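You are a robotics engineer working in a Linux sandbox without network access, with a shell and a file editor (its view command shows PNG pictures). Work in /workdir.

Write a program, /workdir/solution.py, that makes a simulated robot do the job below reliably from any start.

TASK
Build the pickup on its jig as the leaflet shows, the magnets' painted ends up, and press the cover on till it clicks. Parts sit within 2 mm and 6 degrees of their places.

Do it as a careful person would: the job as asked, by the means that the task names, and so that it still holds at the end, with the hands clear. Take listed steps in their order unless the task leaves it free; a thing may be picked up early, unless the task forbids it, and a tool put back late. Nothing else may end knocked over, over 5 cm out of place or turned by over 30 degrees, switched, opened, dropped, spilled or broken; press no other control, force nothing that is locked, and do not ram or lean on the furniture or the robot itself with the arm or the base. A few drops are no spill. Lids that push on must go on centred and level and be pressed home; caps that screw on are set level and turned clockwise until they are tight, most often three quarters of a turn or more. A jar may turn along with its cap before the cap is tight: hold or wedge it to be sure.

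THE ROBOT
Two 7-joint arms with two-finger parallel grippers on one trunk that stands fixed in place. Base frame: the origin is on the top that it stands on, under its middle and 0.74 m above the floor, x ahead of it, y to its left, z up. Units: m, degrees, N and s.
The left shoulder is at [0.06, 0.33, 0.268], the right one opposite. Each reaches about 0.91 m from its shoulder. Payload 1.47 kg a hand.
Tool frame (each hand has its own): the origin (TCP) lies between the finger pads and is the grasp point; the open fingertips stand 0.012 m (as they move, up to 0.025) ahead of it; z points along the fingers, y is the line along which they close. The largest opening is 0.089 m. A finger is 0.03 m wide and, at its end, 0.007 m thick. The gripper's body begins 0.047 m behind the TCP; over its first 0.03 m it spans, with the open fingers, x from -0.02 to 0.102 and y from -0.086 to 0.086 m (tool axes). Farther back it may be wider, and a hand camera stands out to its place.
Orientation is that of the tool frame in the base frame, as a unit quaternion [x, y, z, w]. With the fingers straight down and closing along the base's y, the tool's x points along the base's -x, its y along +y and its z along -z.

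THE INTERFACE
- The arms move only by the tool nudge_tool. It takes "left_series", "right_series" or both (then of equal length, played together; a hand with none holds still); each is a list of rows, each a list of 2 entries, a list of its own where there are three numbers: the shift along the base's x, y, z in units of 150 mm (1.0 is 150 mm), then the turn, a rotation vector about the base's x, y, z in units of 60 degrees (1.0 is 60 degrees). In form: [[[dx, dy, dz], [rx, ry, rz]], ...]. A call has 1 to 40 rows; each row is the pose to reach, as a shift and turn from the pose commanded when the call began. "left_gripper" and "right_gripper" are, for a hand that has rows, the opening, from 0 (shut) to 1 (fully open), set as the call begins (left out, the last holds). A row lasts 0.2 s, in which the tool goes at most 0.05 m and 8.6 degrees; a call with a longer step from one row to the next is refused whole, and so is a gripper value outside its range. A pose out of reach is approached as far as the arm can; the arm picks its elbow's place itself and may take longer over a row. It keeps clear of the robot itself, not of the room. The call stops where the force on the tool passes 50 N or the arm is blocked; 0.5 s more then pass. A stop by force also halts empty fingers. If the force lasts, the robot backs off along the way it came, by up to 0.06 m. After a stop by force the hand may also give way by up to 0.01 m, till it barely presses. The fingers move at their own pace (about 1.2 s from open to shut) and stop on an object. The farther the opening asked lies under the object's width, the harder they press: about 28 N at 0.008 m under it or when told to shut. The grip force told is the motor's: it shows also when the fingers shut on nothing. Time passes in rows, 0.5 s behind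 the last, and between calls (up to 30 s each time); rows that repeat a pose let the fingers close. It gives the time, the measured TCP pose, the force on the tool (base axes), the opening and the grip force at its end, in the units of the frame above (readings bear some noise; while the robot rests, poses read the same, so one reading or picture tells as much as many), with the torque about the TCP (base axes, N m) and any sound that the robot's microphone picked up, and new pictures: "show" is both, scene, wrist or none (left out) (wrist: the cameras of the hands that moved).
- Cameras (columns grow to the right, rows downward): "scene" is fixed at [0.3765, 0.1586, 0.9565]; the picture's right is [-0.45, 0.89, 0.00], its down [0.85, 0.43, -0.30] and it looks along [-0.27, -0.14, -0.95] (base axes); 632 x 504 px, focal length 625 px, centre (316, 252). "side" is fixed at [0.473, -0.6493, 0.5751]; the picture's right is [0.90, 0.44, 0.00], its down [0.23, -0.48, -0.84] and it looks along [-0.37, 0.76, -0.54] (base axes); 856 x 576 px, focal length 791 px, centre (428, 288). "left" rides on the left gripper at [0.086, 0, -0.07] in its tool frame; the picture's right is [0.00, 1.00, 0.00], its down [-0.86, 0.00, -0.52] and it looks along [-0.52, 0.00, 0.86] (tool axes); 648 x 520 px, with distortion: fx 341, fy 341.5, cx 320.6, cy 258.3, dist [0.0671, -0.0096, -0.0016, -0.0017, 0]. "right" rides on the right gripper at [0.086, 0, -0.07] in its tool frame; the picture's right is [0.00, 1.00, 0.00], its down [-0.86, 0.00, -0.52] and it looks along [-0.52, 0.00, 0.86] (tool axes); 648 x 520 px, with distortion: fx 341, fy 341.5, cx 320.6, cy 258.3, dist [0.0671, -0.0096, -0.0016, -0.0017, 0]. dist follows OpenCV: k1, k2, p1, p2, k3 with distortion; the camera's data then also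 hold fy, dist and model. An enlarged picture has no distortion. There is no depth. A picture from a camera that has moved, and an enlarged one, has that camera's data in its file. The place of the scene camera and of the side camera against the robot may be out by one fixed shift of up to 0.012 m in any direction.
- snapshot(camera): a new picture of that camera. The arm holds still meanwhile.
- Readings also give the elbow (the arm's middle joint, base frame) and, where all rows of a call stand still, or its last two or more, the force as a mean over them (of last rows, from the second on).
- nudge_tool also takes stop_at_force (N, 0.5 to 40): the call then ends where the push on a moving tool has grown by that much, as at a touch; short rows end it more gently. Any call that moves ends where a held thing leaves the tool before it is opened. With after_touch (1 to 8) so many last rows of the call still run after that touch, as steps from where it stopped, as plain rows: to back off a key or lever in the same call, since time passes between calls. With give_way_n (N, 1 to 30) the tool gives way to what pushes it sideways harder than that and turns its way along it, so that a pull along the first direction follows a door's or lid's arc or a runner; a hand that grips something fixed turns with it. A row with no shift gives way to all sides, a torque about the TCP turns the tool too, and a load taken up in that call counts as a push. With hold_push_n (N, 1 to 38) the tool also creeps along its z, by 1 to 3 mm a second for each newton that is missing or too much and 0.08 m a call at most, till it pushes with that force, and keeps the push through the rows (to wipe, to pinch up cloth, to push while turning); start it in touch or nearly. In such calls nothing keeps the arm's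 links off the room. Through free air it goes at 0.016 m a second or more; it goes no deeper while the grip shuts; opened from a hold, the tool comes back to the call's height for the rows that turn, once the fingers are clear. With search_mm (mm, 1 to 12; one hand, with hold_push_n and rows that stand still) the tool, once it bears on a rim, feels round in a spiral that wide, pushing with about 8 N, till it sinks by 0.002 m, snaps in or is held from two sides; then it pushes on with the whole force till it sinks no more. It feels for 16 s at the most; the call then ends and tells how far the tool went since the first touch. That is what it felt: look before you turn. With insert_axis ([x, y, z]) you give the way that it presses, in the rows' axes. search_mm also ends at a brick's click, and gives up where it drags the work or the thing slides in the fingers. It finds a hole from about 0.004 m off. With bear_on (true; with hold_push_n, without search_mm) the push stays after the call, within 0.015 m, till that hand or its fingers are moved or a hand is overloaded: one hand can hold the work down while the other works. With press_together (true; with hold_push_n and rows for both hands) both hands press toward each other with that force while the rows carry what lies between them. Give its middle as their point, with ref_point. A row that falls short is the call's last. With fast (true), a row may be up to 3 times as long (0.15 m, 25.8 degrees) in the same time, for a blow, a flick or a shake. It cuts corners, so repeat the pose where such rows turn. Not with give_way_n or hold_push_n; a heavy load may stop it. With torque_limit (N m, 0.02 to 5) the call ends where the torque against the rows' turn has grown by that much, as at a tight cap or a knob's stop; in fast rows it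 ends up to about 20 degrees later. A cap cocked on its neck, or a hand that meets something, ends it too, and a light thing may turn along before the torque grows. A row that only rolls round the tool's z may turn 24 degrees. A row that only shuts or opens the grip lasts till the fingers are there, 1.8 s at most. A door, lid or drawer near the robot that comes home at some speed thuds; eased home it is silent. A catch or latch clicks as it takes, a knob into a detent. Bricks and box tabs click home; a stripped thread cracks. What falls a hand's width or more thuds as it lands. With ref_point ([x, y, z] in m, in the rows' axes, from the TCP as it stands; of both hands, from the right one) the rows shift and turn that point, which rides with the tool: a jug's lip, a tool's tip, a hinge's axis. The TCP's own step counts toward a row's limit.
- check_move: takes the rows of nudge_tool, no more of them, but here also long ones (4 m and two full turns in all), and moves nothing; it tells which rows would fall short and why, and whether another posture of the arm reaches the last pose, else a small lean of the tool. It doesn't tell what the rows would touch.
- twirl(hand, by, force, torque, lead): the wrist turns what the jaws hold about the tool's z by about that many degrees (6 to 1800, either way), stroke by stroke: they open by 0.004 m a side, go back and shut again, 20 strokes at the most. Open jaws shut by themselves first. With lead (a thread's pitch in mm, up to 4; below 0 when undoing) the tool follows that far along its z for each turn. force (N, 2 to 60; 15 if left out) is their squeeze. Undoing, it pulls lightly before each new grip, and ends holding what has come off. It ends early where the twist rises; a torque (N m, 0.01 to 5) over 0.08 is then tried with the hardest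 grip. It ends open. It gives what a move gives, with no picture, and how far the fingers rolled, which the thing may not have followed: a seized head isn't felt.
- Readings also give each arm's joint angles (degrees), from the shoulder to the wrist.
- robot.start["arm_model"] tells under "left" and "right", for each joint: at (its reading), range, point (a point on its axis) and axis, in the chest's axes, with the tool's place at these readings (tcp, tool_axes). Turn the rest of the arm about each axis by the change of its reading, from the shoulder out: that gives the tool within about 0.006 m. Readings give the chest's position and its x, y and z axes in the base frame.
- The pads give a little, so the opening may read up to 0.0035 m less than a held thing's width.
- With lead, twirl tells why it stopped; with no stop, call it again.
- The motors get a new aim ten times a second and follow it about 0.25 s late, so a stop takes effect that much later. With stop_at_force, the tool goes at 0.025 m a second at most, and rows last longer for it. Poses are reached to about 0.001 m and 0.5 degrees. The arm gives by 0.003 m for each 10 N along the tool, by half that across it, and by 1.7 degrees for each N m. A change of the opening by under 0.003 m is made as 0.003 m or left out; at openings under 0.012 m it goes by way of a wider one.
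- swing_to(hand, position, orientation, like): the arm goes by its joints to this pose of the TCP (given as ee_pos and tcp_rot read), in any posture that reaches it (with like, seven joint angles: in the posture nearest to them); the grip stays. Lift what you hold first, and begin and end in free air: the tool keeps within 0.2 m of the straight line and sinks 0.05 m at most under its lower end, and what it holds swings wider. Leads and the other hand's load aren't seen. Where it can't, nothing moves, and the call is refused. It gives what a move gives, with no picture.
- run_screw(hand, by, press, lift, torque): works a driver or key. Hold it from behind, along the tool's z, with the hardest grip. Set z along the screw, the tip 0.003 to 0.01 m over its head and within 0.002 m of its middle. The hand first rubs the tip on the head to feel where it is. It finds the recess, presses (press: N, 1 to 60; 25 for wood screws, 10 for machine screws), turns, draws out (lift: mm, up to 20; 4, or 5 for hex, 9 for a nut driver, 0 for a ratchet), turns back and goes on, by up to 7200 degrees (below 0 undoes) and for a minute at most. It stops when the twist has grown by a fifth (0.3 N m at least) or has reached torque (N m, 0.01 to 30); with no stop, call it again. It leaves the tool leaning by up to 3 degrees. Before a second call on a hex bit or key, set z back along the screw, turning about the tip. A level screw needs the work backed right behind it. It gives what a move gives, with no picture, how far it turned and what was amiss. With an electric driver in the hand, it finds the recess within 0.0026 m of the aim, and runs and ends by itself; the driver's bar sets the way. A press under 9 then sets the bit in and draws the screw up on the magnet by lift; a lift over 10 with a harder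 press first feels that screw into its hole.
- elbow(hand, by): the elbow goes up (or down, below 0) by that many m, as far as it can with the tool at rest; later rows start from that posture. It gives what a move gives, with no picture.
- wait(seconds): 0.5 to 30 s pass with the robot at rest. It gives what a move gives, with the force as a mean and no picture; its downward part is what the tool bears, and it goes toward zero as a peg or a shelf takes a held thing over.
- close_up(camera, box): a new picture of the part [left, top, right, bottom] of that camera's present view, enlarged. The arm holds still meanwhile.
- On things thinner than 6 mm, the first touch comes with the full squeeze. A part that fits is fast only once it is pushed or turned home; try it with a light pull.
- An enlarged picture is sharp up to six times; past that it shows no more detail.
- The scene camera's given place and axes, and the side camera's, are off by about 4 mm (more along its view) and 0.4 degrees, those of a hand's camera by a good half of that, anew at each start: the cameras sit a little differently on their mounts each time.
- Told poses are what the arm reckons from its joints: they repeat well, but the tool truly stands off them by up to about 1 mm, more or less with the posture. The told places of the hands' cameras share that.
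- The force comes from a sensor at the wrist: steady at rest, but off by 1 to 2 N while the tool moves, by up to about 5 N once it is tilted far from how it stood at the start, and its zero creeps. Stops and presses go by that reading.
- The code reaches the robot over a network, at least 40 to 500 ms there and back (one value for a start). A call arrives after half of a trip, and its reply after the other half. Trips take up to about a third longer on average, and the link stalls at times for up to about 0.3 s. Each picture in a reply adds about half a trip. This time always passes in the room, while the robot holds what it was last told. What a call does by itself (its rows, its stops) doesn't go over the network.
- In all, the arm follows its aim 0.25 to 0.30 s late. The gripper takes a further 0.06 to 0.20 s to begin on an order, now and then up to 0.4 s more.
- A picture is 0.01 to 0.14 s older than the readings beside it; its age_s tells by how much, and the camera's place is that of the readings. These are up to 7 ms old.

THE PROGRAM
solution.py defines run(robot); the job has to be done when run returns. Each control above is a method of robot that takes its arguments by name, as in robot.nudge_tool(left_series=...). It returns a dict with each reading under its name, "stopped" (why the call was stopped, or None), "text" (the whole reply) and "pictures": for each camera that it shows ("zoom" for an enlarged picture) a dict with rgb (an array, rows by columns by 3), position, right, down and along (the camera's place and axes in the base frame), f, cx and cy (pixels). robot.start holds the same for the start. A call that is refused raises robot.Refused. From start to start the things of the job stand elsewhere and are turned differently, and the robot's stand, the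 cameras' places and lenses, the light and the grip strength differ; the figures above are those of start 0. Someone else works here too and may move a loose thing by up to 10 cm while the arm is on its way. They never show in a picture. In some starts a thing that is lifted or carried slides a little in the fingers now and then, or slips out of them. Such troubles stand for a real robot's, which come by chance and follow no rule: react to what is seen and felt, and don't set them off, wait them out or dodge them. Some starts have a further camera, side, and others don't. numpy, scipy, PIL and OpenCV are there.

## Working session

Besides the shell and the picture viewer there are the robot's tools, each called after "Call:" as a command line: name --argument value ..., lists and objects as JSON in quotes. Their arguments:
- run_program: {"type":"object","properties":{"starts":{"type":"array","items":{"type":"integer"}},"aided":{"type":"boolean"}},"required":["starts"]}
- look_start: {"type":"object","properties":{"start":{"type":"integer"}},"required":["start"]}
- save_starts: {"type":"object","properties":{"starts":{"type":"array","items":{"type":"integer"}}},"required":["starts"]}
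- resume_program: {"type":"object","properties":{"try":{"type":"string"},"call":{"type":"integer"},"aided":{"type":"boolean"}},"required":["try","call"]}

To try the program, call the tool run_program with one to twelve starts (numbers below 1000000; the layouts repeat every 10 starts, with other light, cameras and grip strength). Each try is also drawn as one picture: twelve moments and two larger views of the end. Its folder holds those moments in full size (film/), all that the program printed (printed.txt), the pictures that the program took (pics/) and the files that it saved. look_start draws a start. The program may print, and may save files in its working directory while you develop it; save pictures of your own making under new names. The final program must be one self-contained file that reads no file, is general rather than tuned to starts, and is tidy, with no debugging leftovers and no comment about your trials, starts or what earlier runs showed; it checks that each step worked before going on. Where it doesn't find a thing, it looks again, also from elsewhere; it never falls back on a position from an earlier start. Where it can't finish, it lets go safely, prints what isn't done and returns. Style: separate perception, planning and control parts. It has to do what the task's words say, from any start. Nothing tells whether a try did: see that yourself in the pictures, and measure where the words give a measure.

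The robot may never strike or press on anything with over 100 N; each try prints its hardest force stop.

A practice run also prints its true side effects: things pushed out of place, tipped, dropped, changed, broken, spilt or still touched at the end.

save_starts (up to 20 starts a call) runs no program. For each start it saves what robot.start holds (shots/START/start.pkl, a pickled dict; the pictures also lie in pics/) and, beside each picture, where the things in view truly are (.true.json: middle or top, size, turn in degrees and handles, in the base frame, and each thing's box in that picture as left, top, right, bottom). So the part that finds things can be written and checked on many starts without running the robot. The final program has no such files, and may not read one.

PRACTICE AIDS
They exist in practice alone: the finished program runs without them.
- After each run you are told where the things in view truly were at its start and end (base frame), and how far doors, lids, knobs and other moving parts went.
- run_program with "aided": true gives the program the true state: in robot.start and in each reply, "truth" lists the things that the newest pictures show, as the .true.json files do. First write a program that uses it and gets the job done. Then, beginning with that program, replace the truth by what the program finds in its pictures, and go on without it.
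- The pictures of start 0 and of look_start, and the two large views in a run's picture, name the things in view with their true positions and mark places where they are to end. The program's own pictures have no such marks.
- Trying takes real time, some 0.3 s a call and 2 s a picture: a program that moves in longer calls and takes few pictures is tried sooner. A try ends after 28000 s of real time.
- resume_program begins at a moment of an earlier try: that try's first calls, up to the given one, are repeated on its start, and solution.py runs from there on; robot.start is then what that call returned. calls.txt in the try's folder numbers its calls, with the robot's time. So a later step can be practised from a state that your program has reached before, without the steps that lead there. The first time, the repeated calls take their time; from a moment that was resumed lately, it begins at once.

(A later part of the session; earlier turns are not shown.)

```bash
cd /workdir; cat tr.py; for i in 0 1 2 3 4 5 6 7 8 9; do echo "== $i"; python3 tr.py $i; done; cat reach.py; cat fit2.py; cat devlib.py
```

```text
import json,sys,glob
def things(i,rep=True):
    T={}
    for j in ([i%10,i%10+10] if rep else [i]):
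      for c in ['scene','side','left','right']:
        try: d=json.load(open(f'shots/{j}/pics/000_{c}.true.json'))
        except: continue
        for t in d['things']:
            T[(t['name'],tuple(t.get('centre',t.get('top',[]))))]=t
    return [T[k] for k in sorted(T)]
if __name__=='__main__':
  for i in map(int,sys.argv[1:]):
    print('==',i)
    for t in things(i): print('  ',*[v for k,v in t.items() if k not in('box',)])
== 0
== 0
   blue-tipped pole magnet [0.075, 0.136, 0.01] [0.006, 0.006, 0.019] -132.0 0 [0.0, 0.019]
   blue-tipped pole magnet [0.093, 0.198, 0.01] [0.006, 0.006, 0.019] -110.0 0 [0.0, 0.019]
   blue-tipped pole magnet [0.123, 0.216, 0.02] [0.006, 0.006, 0.019] -90.0 0 [0.01, 0.029]
   blue-tipped pole magnet [0.219, -0.036, 0.01] [0.006, 0.006, 0.019] 3.0 0 [0.0, 0.019]
   copper base plate [0.188, -0.175, 0.018] [0.088, 0.03, 0.002] 92.0 0 [0.017, 0.019]
   magnet rack [0.123, 0.18, 0.009] [0.16, 0.05, 0.017] 90.0 0 [0.0, 0.017]
   pickup cover [0.023, -0.14, 0.013] [0.088, 0.02, 0.014] -77.0 25 [-0.002, 0.029]
   pickup jig [0.133, -0.03, 0.019] [0.13, 0.08, 0.038] 90.0 0 [0.0, 0.038]
   pickup parts board [0.125, -0.178, 0.009] [0.12, 0.19, 0.017] 92.0 0 [0.0, 0.017]
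   red-tipped pole magnet [0.165, 0.171, 0.011] [0.006, 0.006, 0.022] 44.0 0 [0.0, 0.022]
   red-tipped pole magnet [0.166, 0.228, 0.011] [0.006, 0.006, 0.022] -4.0 0 [0.0, 0.022]
   wound bobbin [0.113, -0.235, 0.017] [0.088, 0.03, 0.015] 162.0 0 [0.009, 0.024]
== 1
== 1
   blue patch lead [0.321, -0.716, 0.003] [[0.307, -0.667, 0.002], [0.301, -0.777, 0.006], [0.341, -0.777, 0.006], [0.336, -0.667, 0.002]] 0.006
   blue plug [0.301, -0.8, 0.006] [0.012, 0.012, 0.048] 125.0 90 [0.0, 0.012]
   blue plug [0.341, -0.8, 0.006] [0.012, 0.012, 0.048] 87.0 90 [0.0, 0.012]
   blue-tipped pole magnet [0.103, -0.237, 0.01] [0.006, 0.006, 0.019] -164.0 0 [0.0, 0.019]
   blue-tipped pole magnet [0.134, -0.431, 0.01] [0.006, 0.006, 0.019] -4.0 0 [0.0, 0.019]
   blue-tipped pole magnet [0.208, -0.401, 0.01] [0.006, 0.006, 0.019] 106.0 0 [0.0, 0.019]
   blue-tipped pole magnet [0.215, -0.369, 0.01] [0.006, 0.006, 0.019] -91.0 0 [0.0, 0.019]
   copper base plate [0.116, 0.02, 0.018] [0.088, 0.03, 0.002] -88.0 0 [0.017, 0.019]
   pickup cover [0.24, 0.025, 0.016] [0.088, 0.02, 0.014] -88.0 0 [0.009, 0.023]
   pickup jig [0.167, -0.17, 0.019] [0.13, 0.08, 0.038] -90.0 0 [0.0, 0.038]
   pickup leaflet [0.477, -0.176, 0.133] [0.42, 0.193, 0.265] -76.0 0 [0.0, 0.265]
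   pickup parts board [0.179, 0.022, 0.009] [0.12, 0.19, 0.017] -88.0 0 [0.0, 0.017]
   red patch lead [0.24, -0.717, 0.003] [[0.227, -0.671, 0.002], [0.219, -0.777, 0.006], [0.259, -0.777, 0.006], [0.257, -0.671, 0.002]] 0.006
   red plug [0.219, -0.8, 0.006] [0.012, 0.012, 0.048] 90.0 90 [0.0, 0.012]
   red plug [0.259, -0.8, 0.006] [0.012, 0.012, 0.048] 86.0 90 [0.0, 0.012]
   red-tipped pole magnet [0.144, -0.406, 0.011] [0.006, 0.006, 0.022] 37.0 0 [0.0, 0.022]
   red-tipped pole magnet [0.177, -0.344, 0.021] [0.006, 0.006, 0.022] 90.0 0 [0.01, 0.032]
   wound bobbin [0.18, 0.022, 0.017] [0.088, 0.03, 0.015] -88.0 0 [0.009, 0.024]
== 2
== 2
   blue patch lead [0.321, -0.516, 0.003] [[0.307, -0.467, 0.002], [0.301, -0.577, 0.006], [0.341, -0.577, 0.006], [0.336, -0.467, 0.002]] 0.006
   blue-tipped pole magnet [0.109, -0.151, 0.01] [0.006, 0.006, 0.019] 13.0 0 [0.0, 0.019]
   blue-tipped pole magnet [0.14, -0.169, 0.01] [0.006, 0.006, 0.019] 1.0 0 [0.0, 0.019]
   blue-tipped pole magnet [0.177, -0.168, 0.02] [0.006, 0.006, 0.019] 90.0 0 [0.01, 0.029]
   blue-tipped pole magnet [0.212, -0.156, 0.01] [0.006, 0.006, 0.019] -39.0 0 [0.0, 0.019]
   copper base plate [0.124, 0.197, 0.018] [0.088, 0.03, 0.002] -90.0 0 [0.017, 0.019]
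   magnet rack [0.177, -0.18, 0.009] [0.16, 0.05, 0.017] -90.0 0 [0.0, 0.017]
   pickup cover [0.299, 0.155, 0.013] [0.088, 0.02, 0.014] -163.0 9 [0.0, 0.027]
   pickup jig [0.167, 0.03, 0.019] [0.13, 0.08, 0.038] -90.0 0 [0.0, 0.038]
   pickup leaflet [0.501, -0.013, 0.133] [0.42, 0.193, 0.265] -95.0 0 [0.0, 0.265]
   pickup parts board [0.187, 0.197, 0.009] [0.12, 0.19, 0.017] -90.0 0 [0.0, 0.017]
   red patch lead [0.239, -0.517, 0.003] [[0.227, -0.471, 0.002], [0.219, -0.577, 0.006], [0.259, -0.577, 0.006], [0.257, -0.471, 0.002]] 0.006
   red-tipped pole magnet [0.136, -0.121, 0.011] [0.006, 0.006, 0.022] -144.0 0 [0.0, 0.022]
   red-tipped pole magnet [0.206, -0.209, 0.011] [0.006, 0.006, 0.022] -61.0 0 [0.0, 0.022]
   wound bobbin [0.213, 0.226, 0.017] [0.088, 0.03, 0.015] 74.0 0 [0.009, 0.024]
   yellow patch lead [0.403, -0.516, 0.003] [[0.388, -0.466, 0.002], [0.383, -0.577, 0.006], [0.423, -0.577, 0.006], [0.417, -0.467, 0.002]] 0.006
== 3
== 3
   blue patch lead [0.321, -0.616, 0.003] [[0.307, -0.568, 0.002], [0.301, -0.677, 0.006], [0.341, -0.677, 0.006], [0.336, -0.567, 0.002]] 0.006
   blue plug [0.301, -0.7, 0.006] [0.012, 0.012, 0.048] 125.0 90 [0.0, 0.012]
   blue plug [0.341, -0.7, 0.006] [0.012, 0.012, 0.048] 87.0 90 [0.0, 0.012]
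   blue-tipped pole magnet [0.118, -0.195, 0.01] [0.006, 0.006, 0.019] 172.0 0 [0.0, 0.019]
   blue-tipped pole magnet [0.177, -0.316, 0.02] [0.006, 0.006, 0.019] 90.0 0 [0.01, 0.029]
   blue-tipped pole magnet [0.177, -0.268, 0.02] [0.006, 0.006, 0.019] 90.0 0 [0.01, 0.029]
   blue-tipped pole magnet [0.227, -0.328, 0.01] [0.006, 0.006, 0.019] 171.0 0 [0.0, 0.019]
   copper base plate [0.114, 0.12, 0.018] [0.088, 0.03, 0.002] -90.0 0 [0.017, 0.019]
   pickup cover [0.286, 0.097, 0.011] [0.088, 0.02, 0.014] 84.0 30 [0.0, 0.022]
   pickup jig [0.167, -0.07, 0.019] [0.13, 0.08, 0.038] -90.0 0 [0.0, 0.038]
   pickup leaflet [0.502, -0.035, 0.133] [0.42, 0.193, 0.265] -84.0 0 [0.0, 0.265]
   pickup parts board [0.177, 0.12, 0.009] [0.12, 0.19, 0.017] -90.0 0 [0.0, 0.017]
   red patch lead [0.239, -0.617, 0.003] [[0.227, -0.571, 0.002], [0.219, -0.677, 0.006], [0.259, -0.677, 0.006], [0.257, -0.571, 0.002]] 0.006
   red plug [0.219, -0.7, 0.006] [0.012, 0.012, 0.048] 90.0 90 [0.0, 0.012]
   red plug [0.259, -0.7, 0.006] [0.012, 0.012, 0.048] 86.0 90 [0.0, 0.012]
   red-tipped pole magnet [0.177, -0.34, 0.021] [0.006, 0.006, 0.022] 90.0 0 [0.01, 0.032]
   red-tipped pole magnet [0.209, -0.232, 0.011] [0.006, 0.006, 0.022] -23.0 0 [0.0, 0.022]
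   wound bobbin [0.171, 0.171, 0.017] [0.088, 0.03, 0.015] 96.0 0 [0.009, 0.024]
   yellow patch lead [0.403, -0.616, 0.003] [[0.387, -0.566, 0.002], [0.383, -0.677, 0.006], [0.423, -0.677, 0.006], [0.417, -0.568, 0.002]] 0.006
   yellow plug [0.383, -0.7, 0.006] [0.012, 0.012, 0.048] 96.0 90 [0.0, 0.012]
   yellow plug [0.423, -0.7, 0.006] [0.012, 0.012, 0.048] 65.0 90 [0.0, 0.012]
== 4
== 4
   blue patch lead [0.321, -0.516, 0.003] [[0.307, -0.467, 0.002], [0.301, -0.577, 0.006], [0.341, -0.577, 0.006], [0.336, -0.467, 0.002]] 0.006
   blue-tipped pole magnet [0.082, 0.063, 0.01] [0.006, 0.006, 0.019] 96.0 0 [0.0, 0.019]
   blue-tipped pole magnet [0.177, -0.192, 0.02] [0.006, 0.006, 0.019] 90.0 0 [0.01, 0.029]
   blue-tipped pole magnet [0.212, -0.185, 0.01] [0.006, 0.006, 0.019] 80.0 0 [0.0, 0.019]
   blue-tipped pole magnet [0.22, -0.225, 0.01] [0.006, 0.006, 0.019] -120.0 0 [0.0, 0.019]
   copper base plate [0.108, 0.179, 0.018] [0.088, 0.03, 0.002] -92.0 0 [0.017, 0.019]
   magnet rack [0.177, -0.18, 0.009] [0.16, 0.05, 0.017] -90.0 0 [0.0, 0.017]
   pickup cover [0.284, 0.126, 0.007] [0.088, 0.02, 0.014] -119.0 0 [0.0, 0.014]
   pickup jig [0.167, 0.03, 0.019] [0.13, 0.08, 0.038] -90.0 0 [0.0, 0.038]
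   pickup leaflet [0.483, 0.055, 0.133] [0.42, 0.193, 0.265] -94.0 0 [0.0, 0.265]
   pickup parts board [0.171, 0.177, 0.009] [0.12, 0.19, 0.017] -92.0 0 [0.0, 0.017]
   red-tipped pole magnet [0.142, -0.16, 0.011] [0.006, 0.006, 0.022] -116.0 0 [0.0, 0.022]
   red-tipped pole magnet [0.223, -0.13, 0.011] [0.006, 0.006, 0.022] 86.0 0 [0.0, 0.022]
   wound bobbin [0.172, 0.177, 0.017] [0.088, 0.03, 0.015] -92.0 0 [0.009, 0.024]
   yellow patch lead [0.403, -0.516, 0.003] [[0.388, -0.466, 0.002], [0.383, -0.577, 0.006], [0.423, -0.577, 0.006], [0.417, -0.467, 0.002]] 0.006
== 5
== 5
   blue patch lead [0.321, -0.666, 0.003] [[0.307, -0.618, 0.002], [0.301, -0.727, 0.006], [0.341, -0.727, 0.006], [0.336, -0.617, 0.002]] 0.006
   blue plug [0.301, -0.75, 0.006] [0.012, 0.012, 0.048] 125.0 90 [0.0, 0.012]
   blue plug [0.341, -0.75, 0.006] [0.012, 0.012, 0.048] 87.0 90 [0.0, 0.012]
   blue-tipped pole magnet [0.139, -0.381, 0.01] [0.006, 0.006, 0.019] 173.0 0 [0.0, 0.019]
   blue-tipped pole magnet [0.153, -0.347, 0.01] [0.006, 0.006, 0.019] 29.0 0 [0.0, 0.019]
   blue-tipped pole magnet [0.184, -0.318, 0.02] [0.006, 0.006, 0.019] 89.0 0 [0.01, 0.029]
   blue-tipped pole magnet [0.185, -0.318, 0.02] [0.006, 0.006, 0.019] 89.0 0 [0.01, 0.029]
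   blue-tipped pole magnet [0.28, -0.29, 0.01] [0.006, 0.006, 0.019] -118.0 0 [0.0, 0.019]
   copper base plate [0.116, 0.054, 0.018] [0.088, 0.03, 0.002] -93.0 0 [0.017, 0.019]
   pickup cover [0.241, 0.047, 0.016] [0.088, 0.02, 0.014] -93.0 0 [0.009, 0.023]
   pickup jig [0.167, -0.12, 0.019] [0.13, 0.08, 0.038] -90.0 0 [0.0, 0.038]
   pickup leaflet [0.462, -0.066, 0.133] [0.42, 0.193, 0.265] -83.0 0 [0.0, 0.265]
   pickup leaflet [0.462, -0.065, 0.133] [0.42, 0.193, 0.265] -83.0 0 [0.0, 0.265]
   pickup parts board [0.179, 0.05, 0.009] [0.12, 0.19, 0.017] -93.0 0 [0.0, 0.017]
   red patch lead [0.239, -0.667, 0.003] [[0.227, -0.621, 0.002], [0.219, -0.727, 0.006], [0.259, -0.727, 0.006], [0.257, -0.621, 0.002]] 0.006
   red patch lead [0.24, -0.667, 0.003] [[0.227, -0.621, 0.002], [0.219, -0.727, 0.006], [0.259, -0.727, 0.006], [0.257, -0.621, 0.002]] 0.006
   red plug [0.219, -0.75, 0.006] [0.012, 0.012, 0.048] 90.0 90 [0.0, 0.012]
   red plug [0.259, -0.75, 0.006] [0.012, 0.012, 0.048] 86.0 90 [0.0, 0.012]
   red-tipped pole magnet [0.214, -0.308, 0.011] [0.006, 0.006, 0.022] 69.0 0 [0.0, 0.022]
   red-tipped pole magnet [0.215, -0.366, 0.011] [0.006, 0.006, 0.022] -122.0 0 [0.0, 0.022]
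   red-tipped pole magnet [0.216, -0.366, 0.011] [0.006, 0.006, 0.022] -122.0 0 [0.0, 0.022]
   wound bobbin [0.18, 0.05, 0.017] [0.088, 0.03, 0.015] -93.0 0 [0.009, 0.024]
== 6
== 6
   blue patch lead [0.321, -0.516, 0.003] [[0.307, -0.467, 0.002], [0.301, -0.577, 0.006], [0.341, -0.577, 0.006], [0.336, -0.467, 0.002]] 0.006
   blue-tipped pole magnet [0.136, -0.214, 0.01] [0.006, 0.006, 0.019] 140.0 0 [0.0, 0.019]
   blue-tipped pole magnet [0.177, -0.216, 0.02] [0.006, 0.006, 0.019] 90.0 0 [0.01, 0.029]
   blue-tipped pole magnet [0.219, -0.194, 0.01] [0.006, 0.006, 0.019] 11.0 0 [0.0, 0.019]
   blue-tipped pole magnet [0.236, -0.279, 0.01] [0.006, 0.006, 0.019] -100.0 0 [0.0, 0.019]
   copper base plate [0.115, 0.2, 0.018] [0.088, 0.03, 0.002] -100.0 0 [0.017, 0.019]
   magnet rack [0.177, -0.18, 0.009] [0.16, 0.05, 0.017] -90.0 0 [0.0, 0.017]
   pickup cover [0.28, 0.139, 0.014] [0.088, 0.02, 0.014] 164.0 9 [0.0, 0.028]
   pickup jig [0.167, 0.03, 0.019] [0.13, 0.08, 0.038] -90.0 0 [0.0, 0.038]
   pickup leaflet [0.504, 0.052, 0.133] [0.42, 0.193, 0.265] -77.0 0 [0.0, 0.265]
   pickup parts board [0.177, 0.189, 0.009] [0.12, 0.19, 0.017] -100.0 0 [0.0, 0.017]
   red patch lead [0.239, -0.517, 0.003] [[0.227, -0.471, 0.002], [0.219, -0.577, 0.006], [0.259, -0.577, 0.006], [0.257, -0.471, 0.002]] 0.006
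   red-tipped pole magnet [0.141, -0.169, 0.003] [0.006, 0.006, 0.022] -90.0 90 [-0.001, 0.007]
   red-tipped pole magnet [0.227, -0.163, 0.011] [0.006, 0.006, 0.022] 157.0 0 [0.0, 0.022]
   wound bobbin [0.178, 0.189, 0.017] [0.088, 0.03, 0.015] -100.0 0 [0.009, 0.024]
   yellow patch lead [0.403, -0.516, 0.003] [[0.388, -0.466, 0.002], [0.383, -0.577, 0.006], [0.423, -0.577, 0.006], [0.417, -0.467, 0.002]] 0.006
   yellow plug [0.383, -0.6, 0.006] [0.012, 0.012, 0.048] 96.0 90 [0.0, 0.012]
   yellow plug [0.423, -0.6, 0.006] [0.012, 0.012, 0.048] 65.0 90 [0.0, 0.012]
== 7
== 7
   blue patch lead [0.321, -0.566, 0.003] [[0.307, -0.517, 0.002], [0.301, -0.627, 0.006], [0.341, -0.627, 0.006], [0.336, -0.517, 0.002]] 0.006
   blue-tipped pole magnet [0.173, -0.285, 0.02] [0.006, 0.006, 0.019] 69.0 0 [0.01, 0.029]
   blue-tipped pole magnet [0.205, -0.286, 0.01] [0.006, 0.006, 0.019] -102.0 0 [0.0, 0.019]
   blue-tipped pole magnet [0.218, -0.263, 0.003] [0.006, 0.006, 0.019] -175.0 90 [-0.001, 0.008]
   blue-tipped pole magnet [0.288, -0.131, 0.01] [0.006, 0.006, 0.019] 28.0 0 [0.0, 0.019]
   copper base plate [0.107, 0.146, 0.018] [0.088, 0.03, 0.002] -79.0 0 [0.017, 0.019]
   magnet rack [0.186, -0.252, 0.009] [0.16, 0.05, 0.017] -111.0 0 [0.0, 0.017]
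   pickup cover [0.282, 0.179, 0.013] [0.088, 0.02, 0.014] -120.0 10 [-0.001, 0.026]
   pickup jig [0.167, -0.02, 0.019] [0.13, 0.08, 0.038] -90.0 0 [0.0, 0.038]
   pickup leaflet [0.499, -0.031, 0.133] [0.42, 0.193, 0.265] -76.0 0 [0.0, 0.265]
   pickup parts board [0.169, 0.158, 0.009] [0.12, 0.19, 0.017] -79.0 0 [0.0, 0.017]
   red-tipped pole magnet [0.199, -0.218, 0.021] [0.006, 0.006, 0.022] 69.0 0 [0.01, 0.032]
   red-tipped pole magnet [0.207, -0.194, 0.021] [0.006, 0.006, 0.022] 82.0 17 [0.009, 0.033]
   wound bobbin [0.172, 0.192, 0.017] [0.088, 0.03, 0.015] 72.0 0 [0.009, 0.024]
   yellow patch lead [0.403, -0.566, 0.003] [[0.388, -0.516, 0.002], [0.383, -0.627, 0.006], [0.423, -0.627, 0.006], [0.417, -0.517, 0.002]] 0.006
== 8
== 8
   blue patch lead [0.321, -0.716, 0.003] [[0.307, -0.667, 0.002], [0.301, -0.777, 0.006], [0.341, -0.777, 0.006], [0.336, -0.667, 0.002]] 0.006
   blue plug [0.301, -0.8, 0.006] [0.012, 0.012, 0.048] 125.0 90 [0.0, 0.012]
   blue-tipped pole magnet [0.137, -0.409, 0.01] [0.006, 0.006, 0.019] -15.0 0 [0.0, 0.019]
   blue-tipped pole magnet [0.177, -0.344, 0.02] [0.006, 0.006, 0.019] -145.0 0 [0.01, 0.029]
   blue-tipped pole magnet [0.225, -0.327, 0.01] [0.006, 0.006, 0.019] -35.0 0 [0.0, 0.019]
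   blue-tipped pole magnet [0.25, -0.333, 0.01] [0.006, 0.006, 0.019] -125.0 0 [0.0, 0.019]
   copper base plate [0.106, 0.025, 0.018] [0.088, 0.03, 0.002] -94.0 0 [0.017, 0.019]
   pickup cover [0.303, -0.074, 0.007] [0.088, 0.02, 0.014] -62.0 0 [0.0, 0.014]
   pickup jig [0.167, -0.17, 0.019] [0.13, 0.08, 0.038] -90.0 0 [0.0, 0.038]
   pickup leaflet [0.496, -0.121, 0.133] [0.42, 0.193, 0.265] -79.0 0 [0.0, 0.265]
   pickup parts board [0.169, 0.021, 0.009] [0.12, 0.19, 0.017] -94.0 0 [0.0, 0.017]
   red patch lead [0.239, -0.717, 0.003] [[0.227, -0.671, 0.002], [0.219, -0.777, 0.006], [0.259, -0.777, 0.006], [0.257, -0.671, 0.002]] 0.006
   red patch lead [0.24, -0.717, 0.003] [[0.227, -0.671, 0.002], [0.219, -0.777, 0.006], [0.259, -0.777, 0.006], [0.257, -0.671, 0.002]] 0.006
   red plug [0.219, -0.8, 0.006] [0.012, 0.012, 0.048] 90.0 90 [0.0, 0.012]
   red plug [0.259, -0.8, 0.006] [0.012, 0.012, 0.048] 86.0 90 [0.0, 0.012]
   red-tipped pole magnet [0.209, -0.412, 0.011] [0.006, 0.006, 0.022] 27.0 0 [0.0, 0.022]
   red-tipped pole magnet [0.222, -0.379, 0.011] [0.006, 0.006, 0.022] 29.0 0 [0.0, 0.022]
   wound bobbin [0.17, 0.021, 0.017] [0.088, 0.03, 0.015] -94.0 0 [0.009, 0.024]
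== 9
== 9
   blue patch lead [0.321, -0.616, 0.003] [[0.307, -0.568, 0.002], [0.301, -0.677, 0.006], [0.341, -0.677, 0.006], [0.336, -0.567, 0.002]] 0.006
   blue plug [0.301, -0.7, 0.006] [0.012, 0.012, 0.048] 125.0 90 [0.0, 0.012]
   blue plug [0.341, -0.7, 0.006] [0.012, 0.012, 0.048] 87.0 90 [0.0, 0.012]
   blue-tipped pole magnet [0.099, -0.22, 0.01] [0.006, 0.006, 0.019] 129.0 0 [0.0, 0.019]
   blue-tipped pole magnet [0.141, -0.247, 0.01] [0.006, 0.006, 0.019] 18.0 0 [0.0, 0.019]
   blue-tipped pole magnet [0.145, -0.268, 0.01] [0.006, 0.006, 0.019] 119.0 0 [0.0, 0.019]
   blue-tipped pole magnet [0.208, -0.333, 0.01] [0.006, 0.006, 0.019] -140.0 0 [0.0, 0.019]
   copper base plate [0.117, 0.088, 0.018] [0.088, 0.03, 0.002] -88.0 0 [0.017, 0.019]
   pickup cover [0.31, 0.057, 0.012] [0.088, 0.02, 0.014] 31.0 7 [0.0, 0.024]
   pickup leaflet [0.505, -0.114, 0.133] [0.42, 0.193, 0.265] -80.0 0 [0.0, 0.265]
   red patch lead [0.239, -0.617, 0.003] [[0.227, -0.571, 0.002], [0.219, -0.677, 0.006], [0.259, -0.677, 0.006], [0.257, -0.571, 0.002]] 0.006
   red plug [0.259, -0.7, 0.006] [0.012, 0.012, 0.048] 86.0 90 [0.0, 0.012]
   red-tipped pole magnet [0.135, -0.225, 0.011] [0.006, 0.006, 0.022] 116.0 0 [0.0, 0.022]
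   red-tipped pole magnet [0.225, -0.312, 0.011] [0.006, 0.006, 0.022] -142.0 0 [0.0, 0.022]
   wound bobbin [0.181, 0.09, 0.017] [0.088, 0.03, 0.015] -88.0 0 [0.009, 0.024]
   yellow patch lead [0.403, -0.616, 0.003] [[0.387, -0.566, 0.002], [0.383, -0.677, 0.006], [0.423, -0.677, 0.006], [0.417, -0.568, 0.002]] 0.006
   yellow plug [0.383, -0.7, 0.006] [0.012, 0.012, 0.048] 96.0 90 [0.0, 0.012]
   yellow plug [0.423, -0.7, 0.006] [0.012, 0.012, 0.048] 65.0 90 [0.0, 0.012]
import pickle,sys
exec(open('src/a_geometry.py').read())
def tip_reach(w): return 25-55+np.sqrt(55**2-(w/2-9)**2)
exec(open('src/d_arm.py').read())
from tr import things
np.set_printoptions(precision=0,suppress=True,linewidth=170)
S=pickle.load(open('shots/4/start.pkl','rb')); A={h:Arm(S,h) for h in HANDS}
POST=[Block(np.eye(4),(0,0,0),(0,0,60),45),Block(np.eye(4),(-115,-25,92),(71,25,112)),Block(rigid((-15,0,110),spin('y',-14)),(0,0,0),(0,0,700),20)]
def clearance(h,Q,other,w=14):
    C,r,l=A[h].spheres(Q,w); o='left' if h=='right' else 'right'
    O,ro,lo=A[o].spheres(other,0)
    far=l>=4
    d=(np.linalg.norm(C[:,far,None]-O[0],axis=-1)-r[far,None]-ro).min((1,2))
    a,b=l>=5,l<=2
    s=(np.linalg.norm(C[:,a,None]-C[:,None,b],axis=-1)-r[a,None]-r[b]).min((1,2))
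    p=np.min([(B.distance(C[:,l>=2])-r[l>=2]).min(1) for B in POST],0)
    t=(C[:,l>=2,2]-r[l>=2]).min(1)
    return np.minimum(np.minimum(d,s),np.minimum(p,t+10))
PARK={'left':[-60,-30,0,140,0,70,0],'right':[-60,-30,0,140,0,70,0]}
if __name__=='__main__':
  q=np.array(S['right_joint angles']); T=A['right'].tool(q); print(T[:3,3],S['right_ee_pos']); Q=A['left'].postures(A['left'].tool(S['left_joint angles'])); print(len(Q),Q[np.abs(Q-S['left_joint angles']).sum(1).argmin()],S['left_joint angles'])
  for i in range(10):
    print('== layout',i)
    for t in things(i):
        if 'magnet' not in t['name'] or 'rack' in t['name']: continue
        p=np.array(t['centre'])*1e3; p[2]=t['foot_top_z'][1]*1e3-7
        out=[]
        for h in HANDS:
            o='left' if h=='right' else 'right'
            for lean in (0,15,30,45):
                ok=[]
                for yaw in range(0,360,15):
                  for ln in {lean,-lean}:
                    R=fingers_down(yaw,ln); T=rigid(p-R@[11*np.sign(-ln),0,25],R); Q=A[h].postures(T,8)
                    Q=Q[(A[h].margin(Q)>4)&(Q[:,3]>38)]
                    if len(Q):
                        c=clearance(h,Q,PARK[o]); 
                        if c.max()>5: cost=np.abs(Q[:,[2,4]]).sum(1)+1e3*(c<=5); ok.append((yaw,ln,c.max(),Q[cost.argmin()]))
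                if ok:
                    b=min(ok,key=lambda k:np.abs(k[3][[2,4]]).sum()); out.append(f'{h[0]} lean{lean} n={len(ok)} c={max(k[2] for k in ok):.0f} {b[3]}'); break
        print(p,' | '.join(out))
from fit0 import *
L=pickle.load(open('runs/005_start14/log.pkl','rb'))
G=lambda t:[p for p in L if p['tag']==t]
def jig(q):
    bl,bw,bh=q['base']; pl,pw,ph,py=q['ped']; qx,qy,qz,qr=q['post']; nx,nz,nr=q['pin']
    S=[poly(rect(bl,bw),bh),poly(rect(pl,pw,py),ph),poly(rect(pl,pw,py),bh)]
    for s in(-1,1): S+=[circ(s*qx,qy,qz,qr),circ(s*nx,0,nz,nr,8)]
    return *cat(S),[(rect(bl,bw),0,bh),(rect(pl,pw,py),bh,ph)]
def outline(o):
    a,b,c,d,e,f,g=o
    H=np.array([[a,b],[c,d],[c,e],[f,g]]); return np.vstack([H,(H*[-1,1])[::-1]])
def plate(q):
    P=outline(q['out']); t,hx,hr=q['pl']
    return *cat([poly(P,t),poly(P,0),circ(hx,0,t,hr),circ(-hx,0,t,hr)]),[(P,0,t)]
def bobbin(q):
    P=outline(q['out2']); t,hx,hr,H,l,w,pit,r=q['bb']; St=stadium(l,w)
    return *cat([poly(P,t),circ(hx,0,t,hr),circ(-hx,0,t,hr),poly(St,H,3)]+[circ((i-2.5)*pit,0,H,r) for i in range(6)]),[(P,0,t),(St,t,H)]
def cover(q):
    t,hx,hr,H,l,w,pit,r,cr=q['cv']
    c=np.linspace(0,np.pi/2,5); Q=np.c_[l/2-cr+cr*np.cos(c),w/2-cr+cr*np.sin(c)]
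    St=np.vstack([Q,(Q*[-1,1])[::-1],-Q,(Q*[1,-1])[::-1]])
    return *cat([circ(hx,0,t,hr),circ(-hx,0,t,hr),poly(St,H-.5,4),poly(St,0,4)]+[circ((i-2.5)*pit,0,H,r) for i in range(6)]),[(St,0,H-.5)]
if __name__=='__main__':
    par=dict(he=[0,0,0,0,0,0],jig=[167,30,0,-90],base=[129,79,19.5],ped=[86,16.5,28,-1.5],post=[16.7,14.3,32,1.5],pin=[38.3,38,0.5])
    g=[(G('jig'),jig,'jig')]
    q,obs=run_fit(g,par,['he','jig'],[14,10,6])
    q,obs=run_fit(g,q,['he','jig','base','ped','post','pin'],[6,4,3,2])
    print(q)
    o=[18,-19,44,-7,4,37,11]
    q.update(plate=[108,179,17,-92],bobbin=[172,177,9,-92],cover=[284,126,0,-119],out=[20,-18,44,-6,4,37,11],out2=[20,-18,44,-6,4,37,11],pl=[2,38.3,2],bb=[2,38.3,2,15,66,16,10.5,3.3],cv=[1.5,38.3,2,14,70,20,10.5,3.4,8])
    q['plate'][0]+=3.5;q['bobbin'][0]+=3.5
    g+=[(G('plate'),plate,'plate'),(G('bobbin'),bobbin,'bobbin'),(G('cover'),cover,'cover')]
    q,obs=run_fit(g[1:],q,['plate','bobbin','cover'],[24,16,10])
    q,obs=run_fit(g[1:],q,['plate','bobbin','cover','out','out2','pl','bb','cv'],[14,10,6,4])
    q,obs=run_fit(g,q,list(q),[3,2])
    for k in q: print(k,q[k])
    draw(obs,'pics/a.png',sel=[2,7,9,10,12,14]); pickle.dump(q,open('q2.pkl','wb'))
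import numpy as np, pickle
from scipy.spatial.transform import Rotation as Rot, Slerp
def down(yaw,tilt=0):
    """tool x (camera side) points along yaw (deg)"""
    a=np.radians(yaw); x=np.array([np.cos(a),np.sin(a),0]); z=np.array([0,0,-1.]); y=np.cross(z,x)
    R=np.column_stack([x,y,z])
    return R@Rot.from_euler('y',tilt,degrees=True).as_matrix()
class Dev:
    def __init__(s,robot):
        s.r=robot; s.last=robot.start; s.cmd={}; s.log=[]
        for h in('left','right'): s.cmd[h]=s.pose(h)
    def pose(s,h):
        return np.array(s.last[h+'_ee_pos']),Rot.from_quat(s.last[h+'_tcp_rot']).as_matrix()
    def rows(s,h,p,R,step=0.04,astep=7.5):
        p0,R0=s.cmd[h]; rv=Rot.from_matrix(R@R0.T).as_rotvec(degrees=True); d=np.array(p)-p0
        n=int(max(1,np.ceil(np.linalg.norm(d)/step),np.ceil(np.linalg.norm(rv)/astep)))
        return [[list(d*k/n/0.15),list(rv*k/n/60)] for k in range(1,n+1)]
    def note(s,r):
        s.last={**s.last,**r}; return r
    def move(s,h,p,R,grip=None,step=0.04,hold=0,**kw):
        rows=s.rows(h,p,R,step); rows+= [rows[-1]]*hold
        a={h+'_series':rows}
        if grip is not None: a[h+'_gripper']=grip
        r=s.note(s.r.nudge_tool(**a,**kw))
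        s.cmd[h]=(np.array(p),R) if not r['stopped'] else s.pose(h)
        q,Q=s.pose(h)
        print('move',h,np.round(p,4),'err',np.round((q-p)*1000,1),np.round(Rot.from_matrix(Q@R.T).as_rotvec(degrees=True),2),'stop',r['stopped'],'F',r[h+'_force'],'w',r[h+'_grip_width'],r[h+'_gripper_force'],'q',r[h+'_joint angles'],'t',r['t'])
        return r
    def swing(s,h,p,R,like=None):
        kw={} if like is None else dict(like=list(map(float,like)))
        r=s.note(s.r.swing_to(hand=h,position=list(map(float,p)),orientation=list(Rot.from_matrix(R).as_quat()),**kw))
        s.cmd[h]=s.pose(h)
        print('swing',h,np.round(p,4),'err',np.round((s.pose(h)[0]-p)*1000,1),r['stopped'],r[h+'_joint angles'],r['t'])
        return r
    def snap(s,c,tag=''):
        r=s.r.snapshot(camera=c); p=r['pictures'][c]; s.keep(p,c,tag); return p
    def zoom(s,c,box,tag=''):
        r=s.r.close_up(camera=c,box=[int(b) for b in box]); p=r['pictures']['zoom']; s.keep(p,c,tag); return p
    def keep(s,p,c,tag):
        s.log.append(dict(p,cam=c,tag=tag,pose={h:s.pose(h) for h in('left','right')},width={h:s.last[h+'_grip_width'] for h in('left','right')}))
    def save(s): pickle.dump(s.log,open('log.pkl','wb'))
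def project(p,X):
    d=np.atleast_2d(X)-p['position']; x=d@p['right']/(d@p['along']); y=d@p['down']/(d@p['along'])
    if 'dist' in p:
        k1,k2,p1,p2,k3=p['dist']; r2=x*x+y*y; g=1+k1*r2+k2*r2*r2+k3*r2**3
        x,y=x*g+2*p1*x*y+p2*(r2+2*x*x),y*g+p1*(r2+2*y*y)+2*p2*x*y
    return np.stack([p['cx']+p['f']*x,p['cy']+p.get('fy',p['f'])*y],-1)
def box_at(p,X,half):
    u=project(p,X)[0]; H,W=p['rgb'].shape[:2]; hh=half*H/W
    u=np.clip(u,[half,hh],[W-half,H-hh])
    return [u[0]-half,u[1]-hh,u[0]+half,u[1]+hh]
def natural(a,p,R):
    sg=a.A[0][2]; az=np.degrees(np.arctan2(p[1]-a.P[0][1],p[0]-a.P[0][0]))
    yaw=np.degrees(np.arctan2(R[1,0],R[0,0]))
    q7=(sg*(az-yaw)+180)%360-180
    q,e=a.ik(np.array(p),R,[sg*az,0,0,140,0,50,q7],fix=(2,))
    q[6]=(q[6]+180)%360-180
    return q
CAM_T=np.array([0.0855,0,-0.0702]); CAM_R=np.array([[0,-0.8563,-0.5165],[1,0,0],[0,-0.5165,0.8563]])
def view_pose(X,yaw,elev,dist,off=-4):
    """camera at azimuth yaw from X, elevation elev, looking off degrees above the fingers' side"""
    R=down(yaw,-(90-elev-31.1-off))
    a,e=np.radians([yaw,elev]); c=X+dist*np.array([np.cos(a)*np.cos(e),np.sin(a)*np.cos(e),np.sin(e)])
    return c-R@CAM_T,R
def shoot(d,h,X,size,tag):
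    x,R=d.pose(h); C=R@CAM_R
    p=dict(position=x+R@CAM_T,right=C[:,0],down=C[:,1],along=C[:,2],f=341,cx=320.6,cy=258.3,rgb=np.zeros((520,648)))
    return d.zoom(h,box_at(p,X,max(54,341*size/2/np.linalg.norm(X-p['position']))),tag)
```

```bash
cd /workdir; cat fit0.py; cat mont.py; cat exp4.py; ls runs/005_start14/pics | head -50; python3 - <<'E'
import pickle
L=pickle.load(open('runs/005_start14/log.pkl','rb'))
print([(i,p['tag']) for i,p in enumerate(L)])
print(L[0].keys())
S=pickle.load(open('shots/4/start.pkl','rb')); print(S.keys()); print({k:v for k,v in S['pictures']['left'].items() if k!='rgb'})
E
cat shots/4/pics/000_scene.true.json | head -40
```

```text
import numpy as np, pickle, cv2
from scipy.spatial.transform import Rotation as Rot
from scipy.optimize import least_squares
from scipy.ndimage import map_coordinates
from devlib import project
np.set_printoptions(precision=3,suppress=True,linewidth=150)
def corr(p,h):
    C=np.column_stack([p['right'],p['down'],p['along']]); C=Rot.from_matrix(C).as_matrix()
    C2=C@Rot.from_rotvec(h[3:]*np.pi/180).as_matrix()
    return dict(p,position=p['position']+C@h[:3]*1e-3,right=C2[:,0],down=C2[:,1],along=C2[:,2])
def seg(a,b,n):
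    a,b=np.array(a,float),np.array(b,float); t=(np.arange(n)+.5)/n*0.9+0.05
    return a+t[:,None]*(b-a),np.tile((b-a)/np.linalg.norm(b-a),(n,1))
def poly(P,z,n=12):
    S=[seg([*P[i],z],[*P[(i+1)%len(P)],z],n) for i in range(len(P))]
    return np.vstack([s[0] for s in S]),np.vstack([s[1] for s in S])
def circ(x,y,z,r,n=16,a0=0,a1=360):
    t=np.radians(a0+(np.arange(n)+.5)/n*(a1-a0))
    return np.c_[x+r*np.cos(t),y+r*np.sin(t),np.full(n,z)],np.c_[-np.sin(t),np.cos(t),np.zeros(n)]
def rect(l,w,y=0): return np.array([[-l/2,y-w/2],[l/2,y-w/2],[l/2,y+w/2],[-l/2,y+w/2]])
def stadium(l,w,n=8):
    t=np.linspace(-np.pi/2,np.pi/2,n); c=l/2-w/2
    a=np.c_[c+w/2*np.cos(t),w/2*np.sin(t)]; return np.vstack([a,-a])
def hidden(X,cam,prisms,eps=0.25):
    out=np.zeros(len(X),bool)
    for P,z0,z1 in prisms:
        e=np.roll(P,-1,0)-P; n=np.c_[e[:,1],-e[:,0]]; n/=np.linalg.norm(n,axis=1)[:,None]
        N=np.vstack([np.c_[n,np.zeros(len(n))],[0,0,1],[0,0,-1]]); b=np.r_[(n*P).sum(1),z1,-z0]-eps
        a=b-X@N.T; d=(cam-X)@N.T
        with np.errstate(all='ignore'): t=a/d
        lo=np.where(d<0,t,0).max(1); hi=np.where(d>0,t,1).min(1)
        out|=(np.maximum(lo,0)<np.minimum(hi,1))
    return out
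def place(X,pose):
    R=Rot.from_euler('z',pose[3],degrees=True).as_matrix(); return (X@R.T+pose[:3])*1e-3,R
def measure(img,u,n,rng):
    s=np.arange(-rng-1,rng+1.01,0.5); t=np.c_[-n[:,1],n[:,0]]
    prof=0
    for k in(-1,0,1):
        P=u[:,None]+s[None,:,None]*n[:,None]+k*t[:,None]
        prof=prof+cv2.remap(img,P[...,0].astype('f4')-.5,P[...,1].astype('f4')-.5,cv2.INTER_LINEAR,borderMode=cv2.BORDER_REPLICATE)/3
    g=np.linalg.norm(prof[:,2:]-prof[:,:-2],axis=2); s=s[1:-1]
    i=(g*np.exp(-0.5*(s/rng)**2))[:,1:-1].argmax(1)+1; r=np.arange(len(u))
    a,b,c=g[r,i-1],g[r,i],g[r,i+1]; ok=(b>=a)&(b>=c)
    return s[i]+0.5*np.clip(0.5*(a-c)/(a-2*b+c-1e-9),-1,1),b*ok
def run_fit(groups,par,free,rngs,thr=0.06):
    """groups: list of (pics, model(par)->(X,T,prisms), posekey)"""
    def get(v):
        q={k:np.array(x,float) for k,x in par.items()}; i=0
        for k in free:
            n=q[k].size; q[k]=v[i:i+n].reshape(q[k].shape); i+=n
        return q
    v=np.concatenate([np.ravel(par[k]) for k in free]).astype(float); v0=v.copy()
    for rng in rngs:
        q=get(v); obs=[]
        for gi,(pics,model,pk) in enumerate(groups):
            X,T,pr=model(q); W,R=place(X,q[pk])
            for p in pics:
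                if 'img' not in p: p['img']=cv2.GaussianBlur(np.log(p['rgb'].astype('f4')+12),(0,0),0.7)
                c=corr(p,q['he']); vis=~hidden(X,(c['position']*1e3-q[pk][:3])@R,pr)
                u=project(c,W); t=project(c,W+1e-4*T@R.T)-u; t/=np.linalg.norm(t,axis=1)[:,None]; n=np.c_[-t[:,1],t[:,0]]
                H,Wd=p['rgb'].shape[:2]; vis&=(u[:,0]>4)&(u[:,0]<Wd-4)&(u[:,1]>4)&(u[:,1]<H-4)
                s,g=measure(p['img'],u,n,rng); ok=vis&(g>thr)
                obs.append((gi,p,ok,(u+s[:,None]*n)[ok],n[ok],u,vis))
        def res(v):
            q=get(v); Ws=[place(m(q)[0],q[pk])[0] for _,m,pk in groups]
            return np.concatenate([((project(corr(p,q['he']),Ws[gi][ok])-m)*n).sum(1) for gi,p,ok,m,n,_,_ in obs]+[0.05*(v-v0)])
        r=least_squares(res,v,loss='cauchy',f_scale=max(0.5,rng/5),max_nfev=12); v=r.x
        print(rng,len(r.fun),np.median(np.abs(r.fun)))
    return get(v),obs
def draw(obs,out,cols=3,sel=None):
    ims=[]
    for k,(gi,p,ok,m,n,u,vis) in enumerate(obs):
        if sel and k not in sel: continue
        im=p['rgb'][...,::-1].copy()
        for x in u[vis]: cv2.circle(im,(int(x[0]*16-8),int(x[1]*16-8)),16,(0,255,0),-1,cv2.LINE_AA,4)
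        ims.append(im)
    while len(ims)%cols: ims.append(ims[0]*0)
    cv2.imwrite(out,np.vstack([np.hstack(ims[i:i+cols]) for i in range(0,len(ims),cols)]))
def cat(S): return np.vstack([s[0] for s in S]),np.vstack([s[1] for s in S])
def tri(obs):
    A=np.zeros((3,3));b=np.zeros(3)
    for p,(u,v) in obs:
        d=p['along']+p['right']*(u-p['cx'])/p['f']+p['down']*(v-p['cy'])/p['f']; d/=np.linalg.norm(d); M=np.eye(3)-np.outer(d,d); A+=M;b+=M@p['position']
    return np.linalg.solve(A,b)*1e3
import sys
from PIL import Image
def mont(files,out,cols=3,scale=1.0):
    ims=[Image.open(f).convert('RGB') for f in files]
    ims=[i.resize((int(i.width*scale),int(i.height*scale)),Image.LANCZOS) for i in ims]
    w=max(i.width for i in ims);h=max(i.height for i in ims)
    rows=(len(ims)+cols-1)//cols
    W=Image.new('RGB',(w*cols,h*rows))
    for k,im in enumerate(ims): W.paste(im,((k%cols)*w,(k//cols)*h))
    W.save(out)
if __name__=='__main__':
    mont(sys.argv[4:],sys.argv[1],int(sys.argv[2]),float(sys.argv[3]))
def run(robot):
    d=D2(robot); F=[100,-85,-83,172,97,-85,0]; N=[60,0,0,140,0,50,0]
    d.go('left',rigid((300,330,330),fingers_down(90)),[0,-20,0,140,0,70,0])
    h='right'
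    for p,yaw,q in [((250,-350,200),0,F),((208,-401,110),0,F),((134,-431,110),-45,[33,-43,-61,177,122,-44,0]),((167,-170,110),90,F),((167,-170,110),-90,F),((144,-406,110),0,[35,-36,-51,177,132,-38,0]),((103,-237,110),90,F),((167,-170,110),90,N),((177,-344,110),90,F),((167,-170,110),90,F)]:
        T=rigid(p,fingers_down(yaw))
        if d.go(h,T,q):
            print('   ',robot.check_move(**{h+'_series':d.rows(h,raised(T,-72 if p[2]<150 else -10),10)})['text'][:300], d.A[h].follow(d.q(h),raised(T,-72)))
    rng=np.random.default_rng(0)
    for hh,q in((h,F),('left',N)):
      if hh=='left':
        d.go('right',rigid((250,-450,250),fingers_down(0)),F)
        d.go(hh,rigid((167,-170,110),fingers_down(-90)),q)
      T0=d.pose(hh)
      for k in range(4):
        T=shifted(T0,rng.uniform(-15,15,3))
        for j in range(4): d.move(hh,T,hold=k%2)
        print('wait',gap(T,(d.note(robot.wait(seconds=1)),d.pose(hh))[1]))
    d.save()
000_left.json
000_left.png
000_right.json
000_right.png
000_scene.json
000_scene.png
000_side.json
000_side.png
007_zoom.json
007_zoom.png
012_zoom.json
012_zoom.png
017_zoom.json
017_zoom.png
022_zoom.json
022_zoom.png
027_zoom.json
027_zoom.png
032_zoom.json
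032_zoom.png
037_zoom.json
037_zoom.png
043_zoom.json
043_zoom.png
048_zoom.json
048_zoom.png
053_zoom.json
053_zoom.png
059_zoom.json
059_zoom.png
064_zoom.json
064_zoom.png
069_zoom.json
069_zoom.png
074_zoom.json
074_zoom.png
079_zoom.json
079_zoom.png
084_zoom.json
084_zoom.png
089_zoom.json
089_zoom.png
094_zoom.json
094_zoom.png
101_left.json
101_left.png
102_zoom.json
102_zoom.png
105_left.json
105_left.png
[(0, 'jig'), (1, 'jig'), (2, 'jig'), (3, 'jig'), (4, 'jig'), (5, 'jig'), (6, 'jig'), (7, 'plate'), (8, 'plate'), (9, 'plate'), (10, 'bobbin'), (11, 'bobbin'), (12, 'bobbin'), (13, 'cover'), (14, 'cover'), (15, 'cover'), (16, 'mag'), (17, 'mag'), (18, 'hand'), (19, 'fingside'), (20, 'hand'), (21, 'fingside')]
dict_keys(['position', 'right', 'down', 'along', 'f', 'cx', 'cy', 'age_s', 'rgb', 'cam', 'tag', 'pose', 'width'])
dict_keys(['stopped', 'text', 't', 'left_ee_pos', 'left_tcp_rot', 'left_force', 'left_ft_torque', 'left_grip_width', 'left_gripper_force', 'left_joint angles', 'left_elbow', 'right_ee_pos', 'right_tcp_rot', 'right_force', 'right_ft_torque', 'right_grip_width', 'right_gripper_force', 'right_joint angles', 'right_elbow', 'chest position', 'chest axes', 'pictures', 'arm_model'])
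{'position': array([0.2764, 0.1503, 0.4115]), 'right': array([-0.0011,  1.    ,  0.002 ]), 'down': array([ 8.562e-01, -2.000e-04,  5.168e-01]), 'along': array([ 0.5168,  0.0023, -0.8562]), 'f': 341.0, 'cx': 320.6, 'cy': 258.3, 'fy': 341.5, 'dist': array([ 0.0671, -0.0096, -0.0016, -0.0017,  0.    ]), 'model': 'radial', 'age_s': 0.041}
{"time_s": 0.0, "things": [{"name": "copper base plate", "centre": [0.108, 0.179, 0.018], "size": [0.088, 0.03, 0.002], "yaw": -92.0, "tilt": 0, "foot_top_z": [0.017, 0.019], "box": [188, 227, 242, 255]}, {"name": "wound bobbin", "centre": [0.172, 0.177, 0.017], "size": [0.088, 0.03, 0.015], "yaw": -92.0, "tilt": 0, "foot_top_z": [0.009, 0.024], "box": [202, 192, 255, 219]}, {"name": "blue-tipped pole magnet", "centre": [0.082, 0.063, 0.01], "size": [0.006, 0.006, 0.019], "yaw": 96.0, "tilt": 0, "foot_top_z": [0.0, 0.019]}, {"name": "blue-tipped pole magnet", "centre": [0.177, -0.192, 0.02], "size": [0.006, 0.006, 0.019], "yaw": 90.0, "tilt": 0, "foot_top_z": [0.01, 0.029]}, {"name": "red-tipped pole magnet", "centre": [0.223, -0.13, 0.011], "size": [0.006, 0.006, 0.022], "yaw": 86.0, "tilt": 0, "foot_top_z": [0.0, 0.022]}, {"name": "red-tipped pole magnet", "centre": [0.142, -0.16, 0.011], "size": [0.006, 0.006, 0.022], "yaw": -116.0, "tilt": 0, "foot_top_z": [0.0, 0.022]}, {"name": "blue-tipped pole magnet", "centre": [0.212, -0.185, 0.01], "size": [0.006, 0.006, 0.019], "yaw": 80.0, "tilt": 0, "foot_top_z": [0.0, 0.019]}, {"name": "blue-tipped pole magnet", "centre": [0.22, -0.225, 0.01], "size": [0.006, 0.006, 0.019], "yaw": -120.0, "tilt": 0, "foot_top_z": [0.0, 0.019]}, {"name": "pickup cover", "centre": [0.284, 0.126, 0.007], "size": [0.088, 0.02, 0.014], "yaw": -119.0, "tilt": 0, "foot_top_z": [0.0, 0.014], "box": [258, 134, 297, 172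]}, {"name": "pickup leaflet", "centre": [0.483, 0.055, 0.133], "size": [0.42, 0.193, 0.265], "yaw": -94.0, "tilt": 0, "foot_top_z": [0.0, 0.265], "box": [214, 0, 499, 146]}, {"name": "magnet rack", "centre": [0.177, -0.18, 0.009], "size": [0.16, 0.05, 0.017], "yaw": -90.0, "tilt": 0, "foot_top_z": [0.0, 0.017], "box": [389, 234, 494, 291]}, {"name": "pickup parts board", "centre": [0.171, 0.177, 0.009], "size": [0.12, 0.19, 0.017], "yaw": -92.0, "tilt": 0, "foot_top_z": [0.0, 0.017], "box": [174, 145, 281, 274]}, {"name": "pickup jig", "centre": [0.167, 0.03, 0.019], "size": [0.13, 0.08, 0.038], "yaw": -90.0, "tilt": 0, "foot_top_z": [0.0, 0.038], "box": [268, 199, 359, 268]}, {"name": "blue patch lead", "centre": [0.321, -0.516, 0.003], "corners": [[0.307, -0.467, 0.002], [0.301, -0.577, 0.006], [0.341, -0.577, 0.006], [0.336, -0.467, 0.002]], "top_z": 0.006, "box": [626, 217, 632, 237]}]}
```

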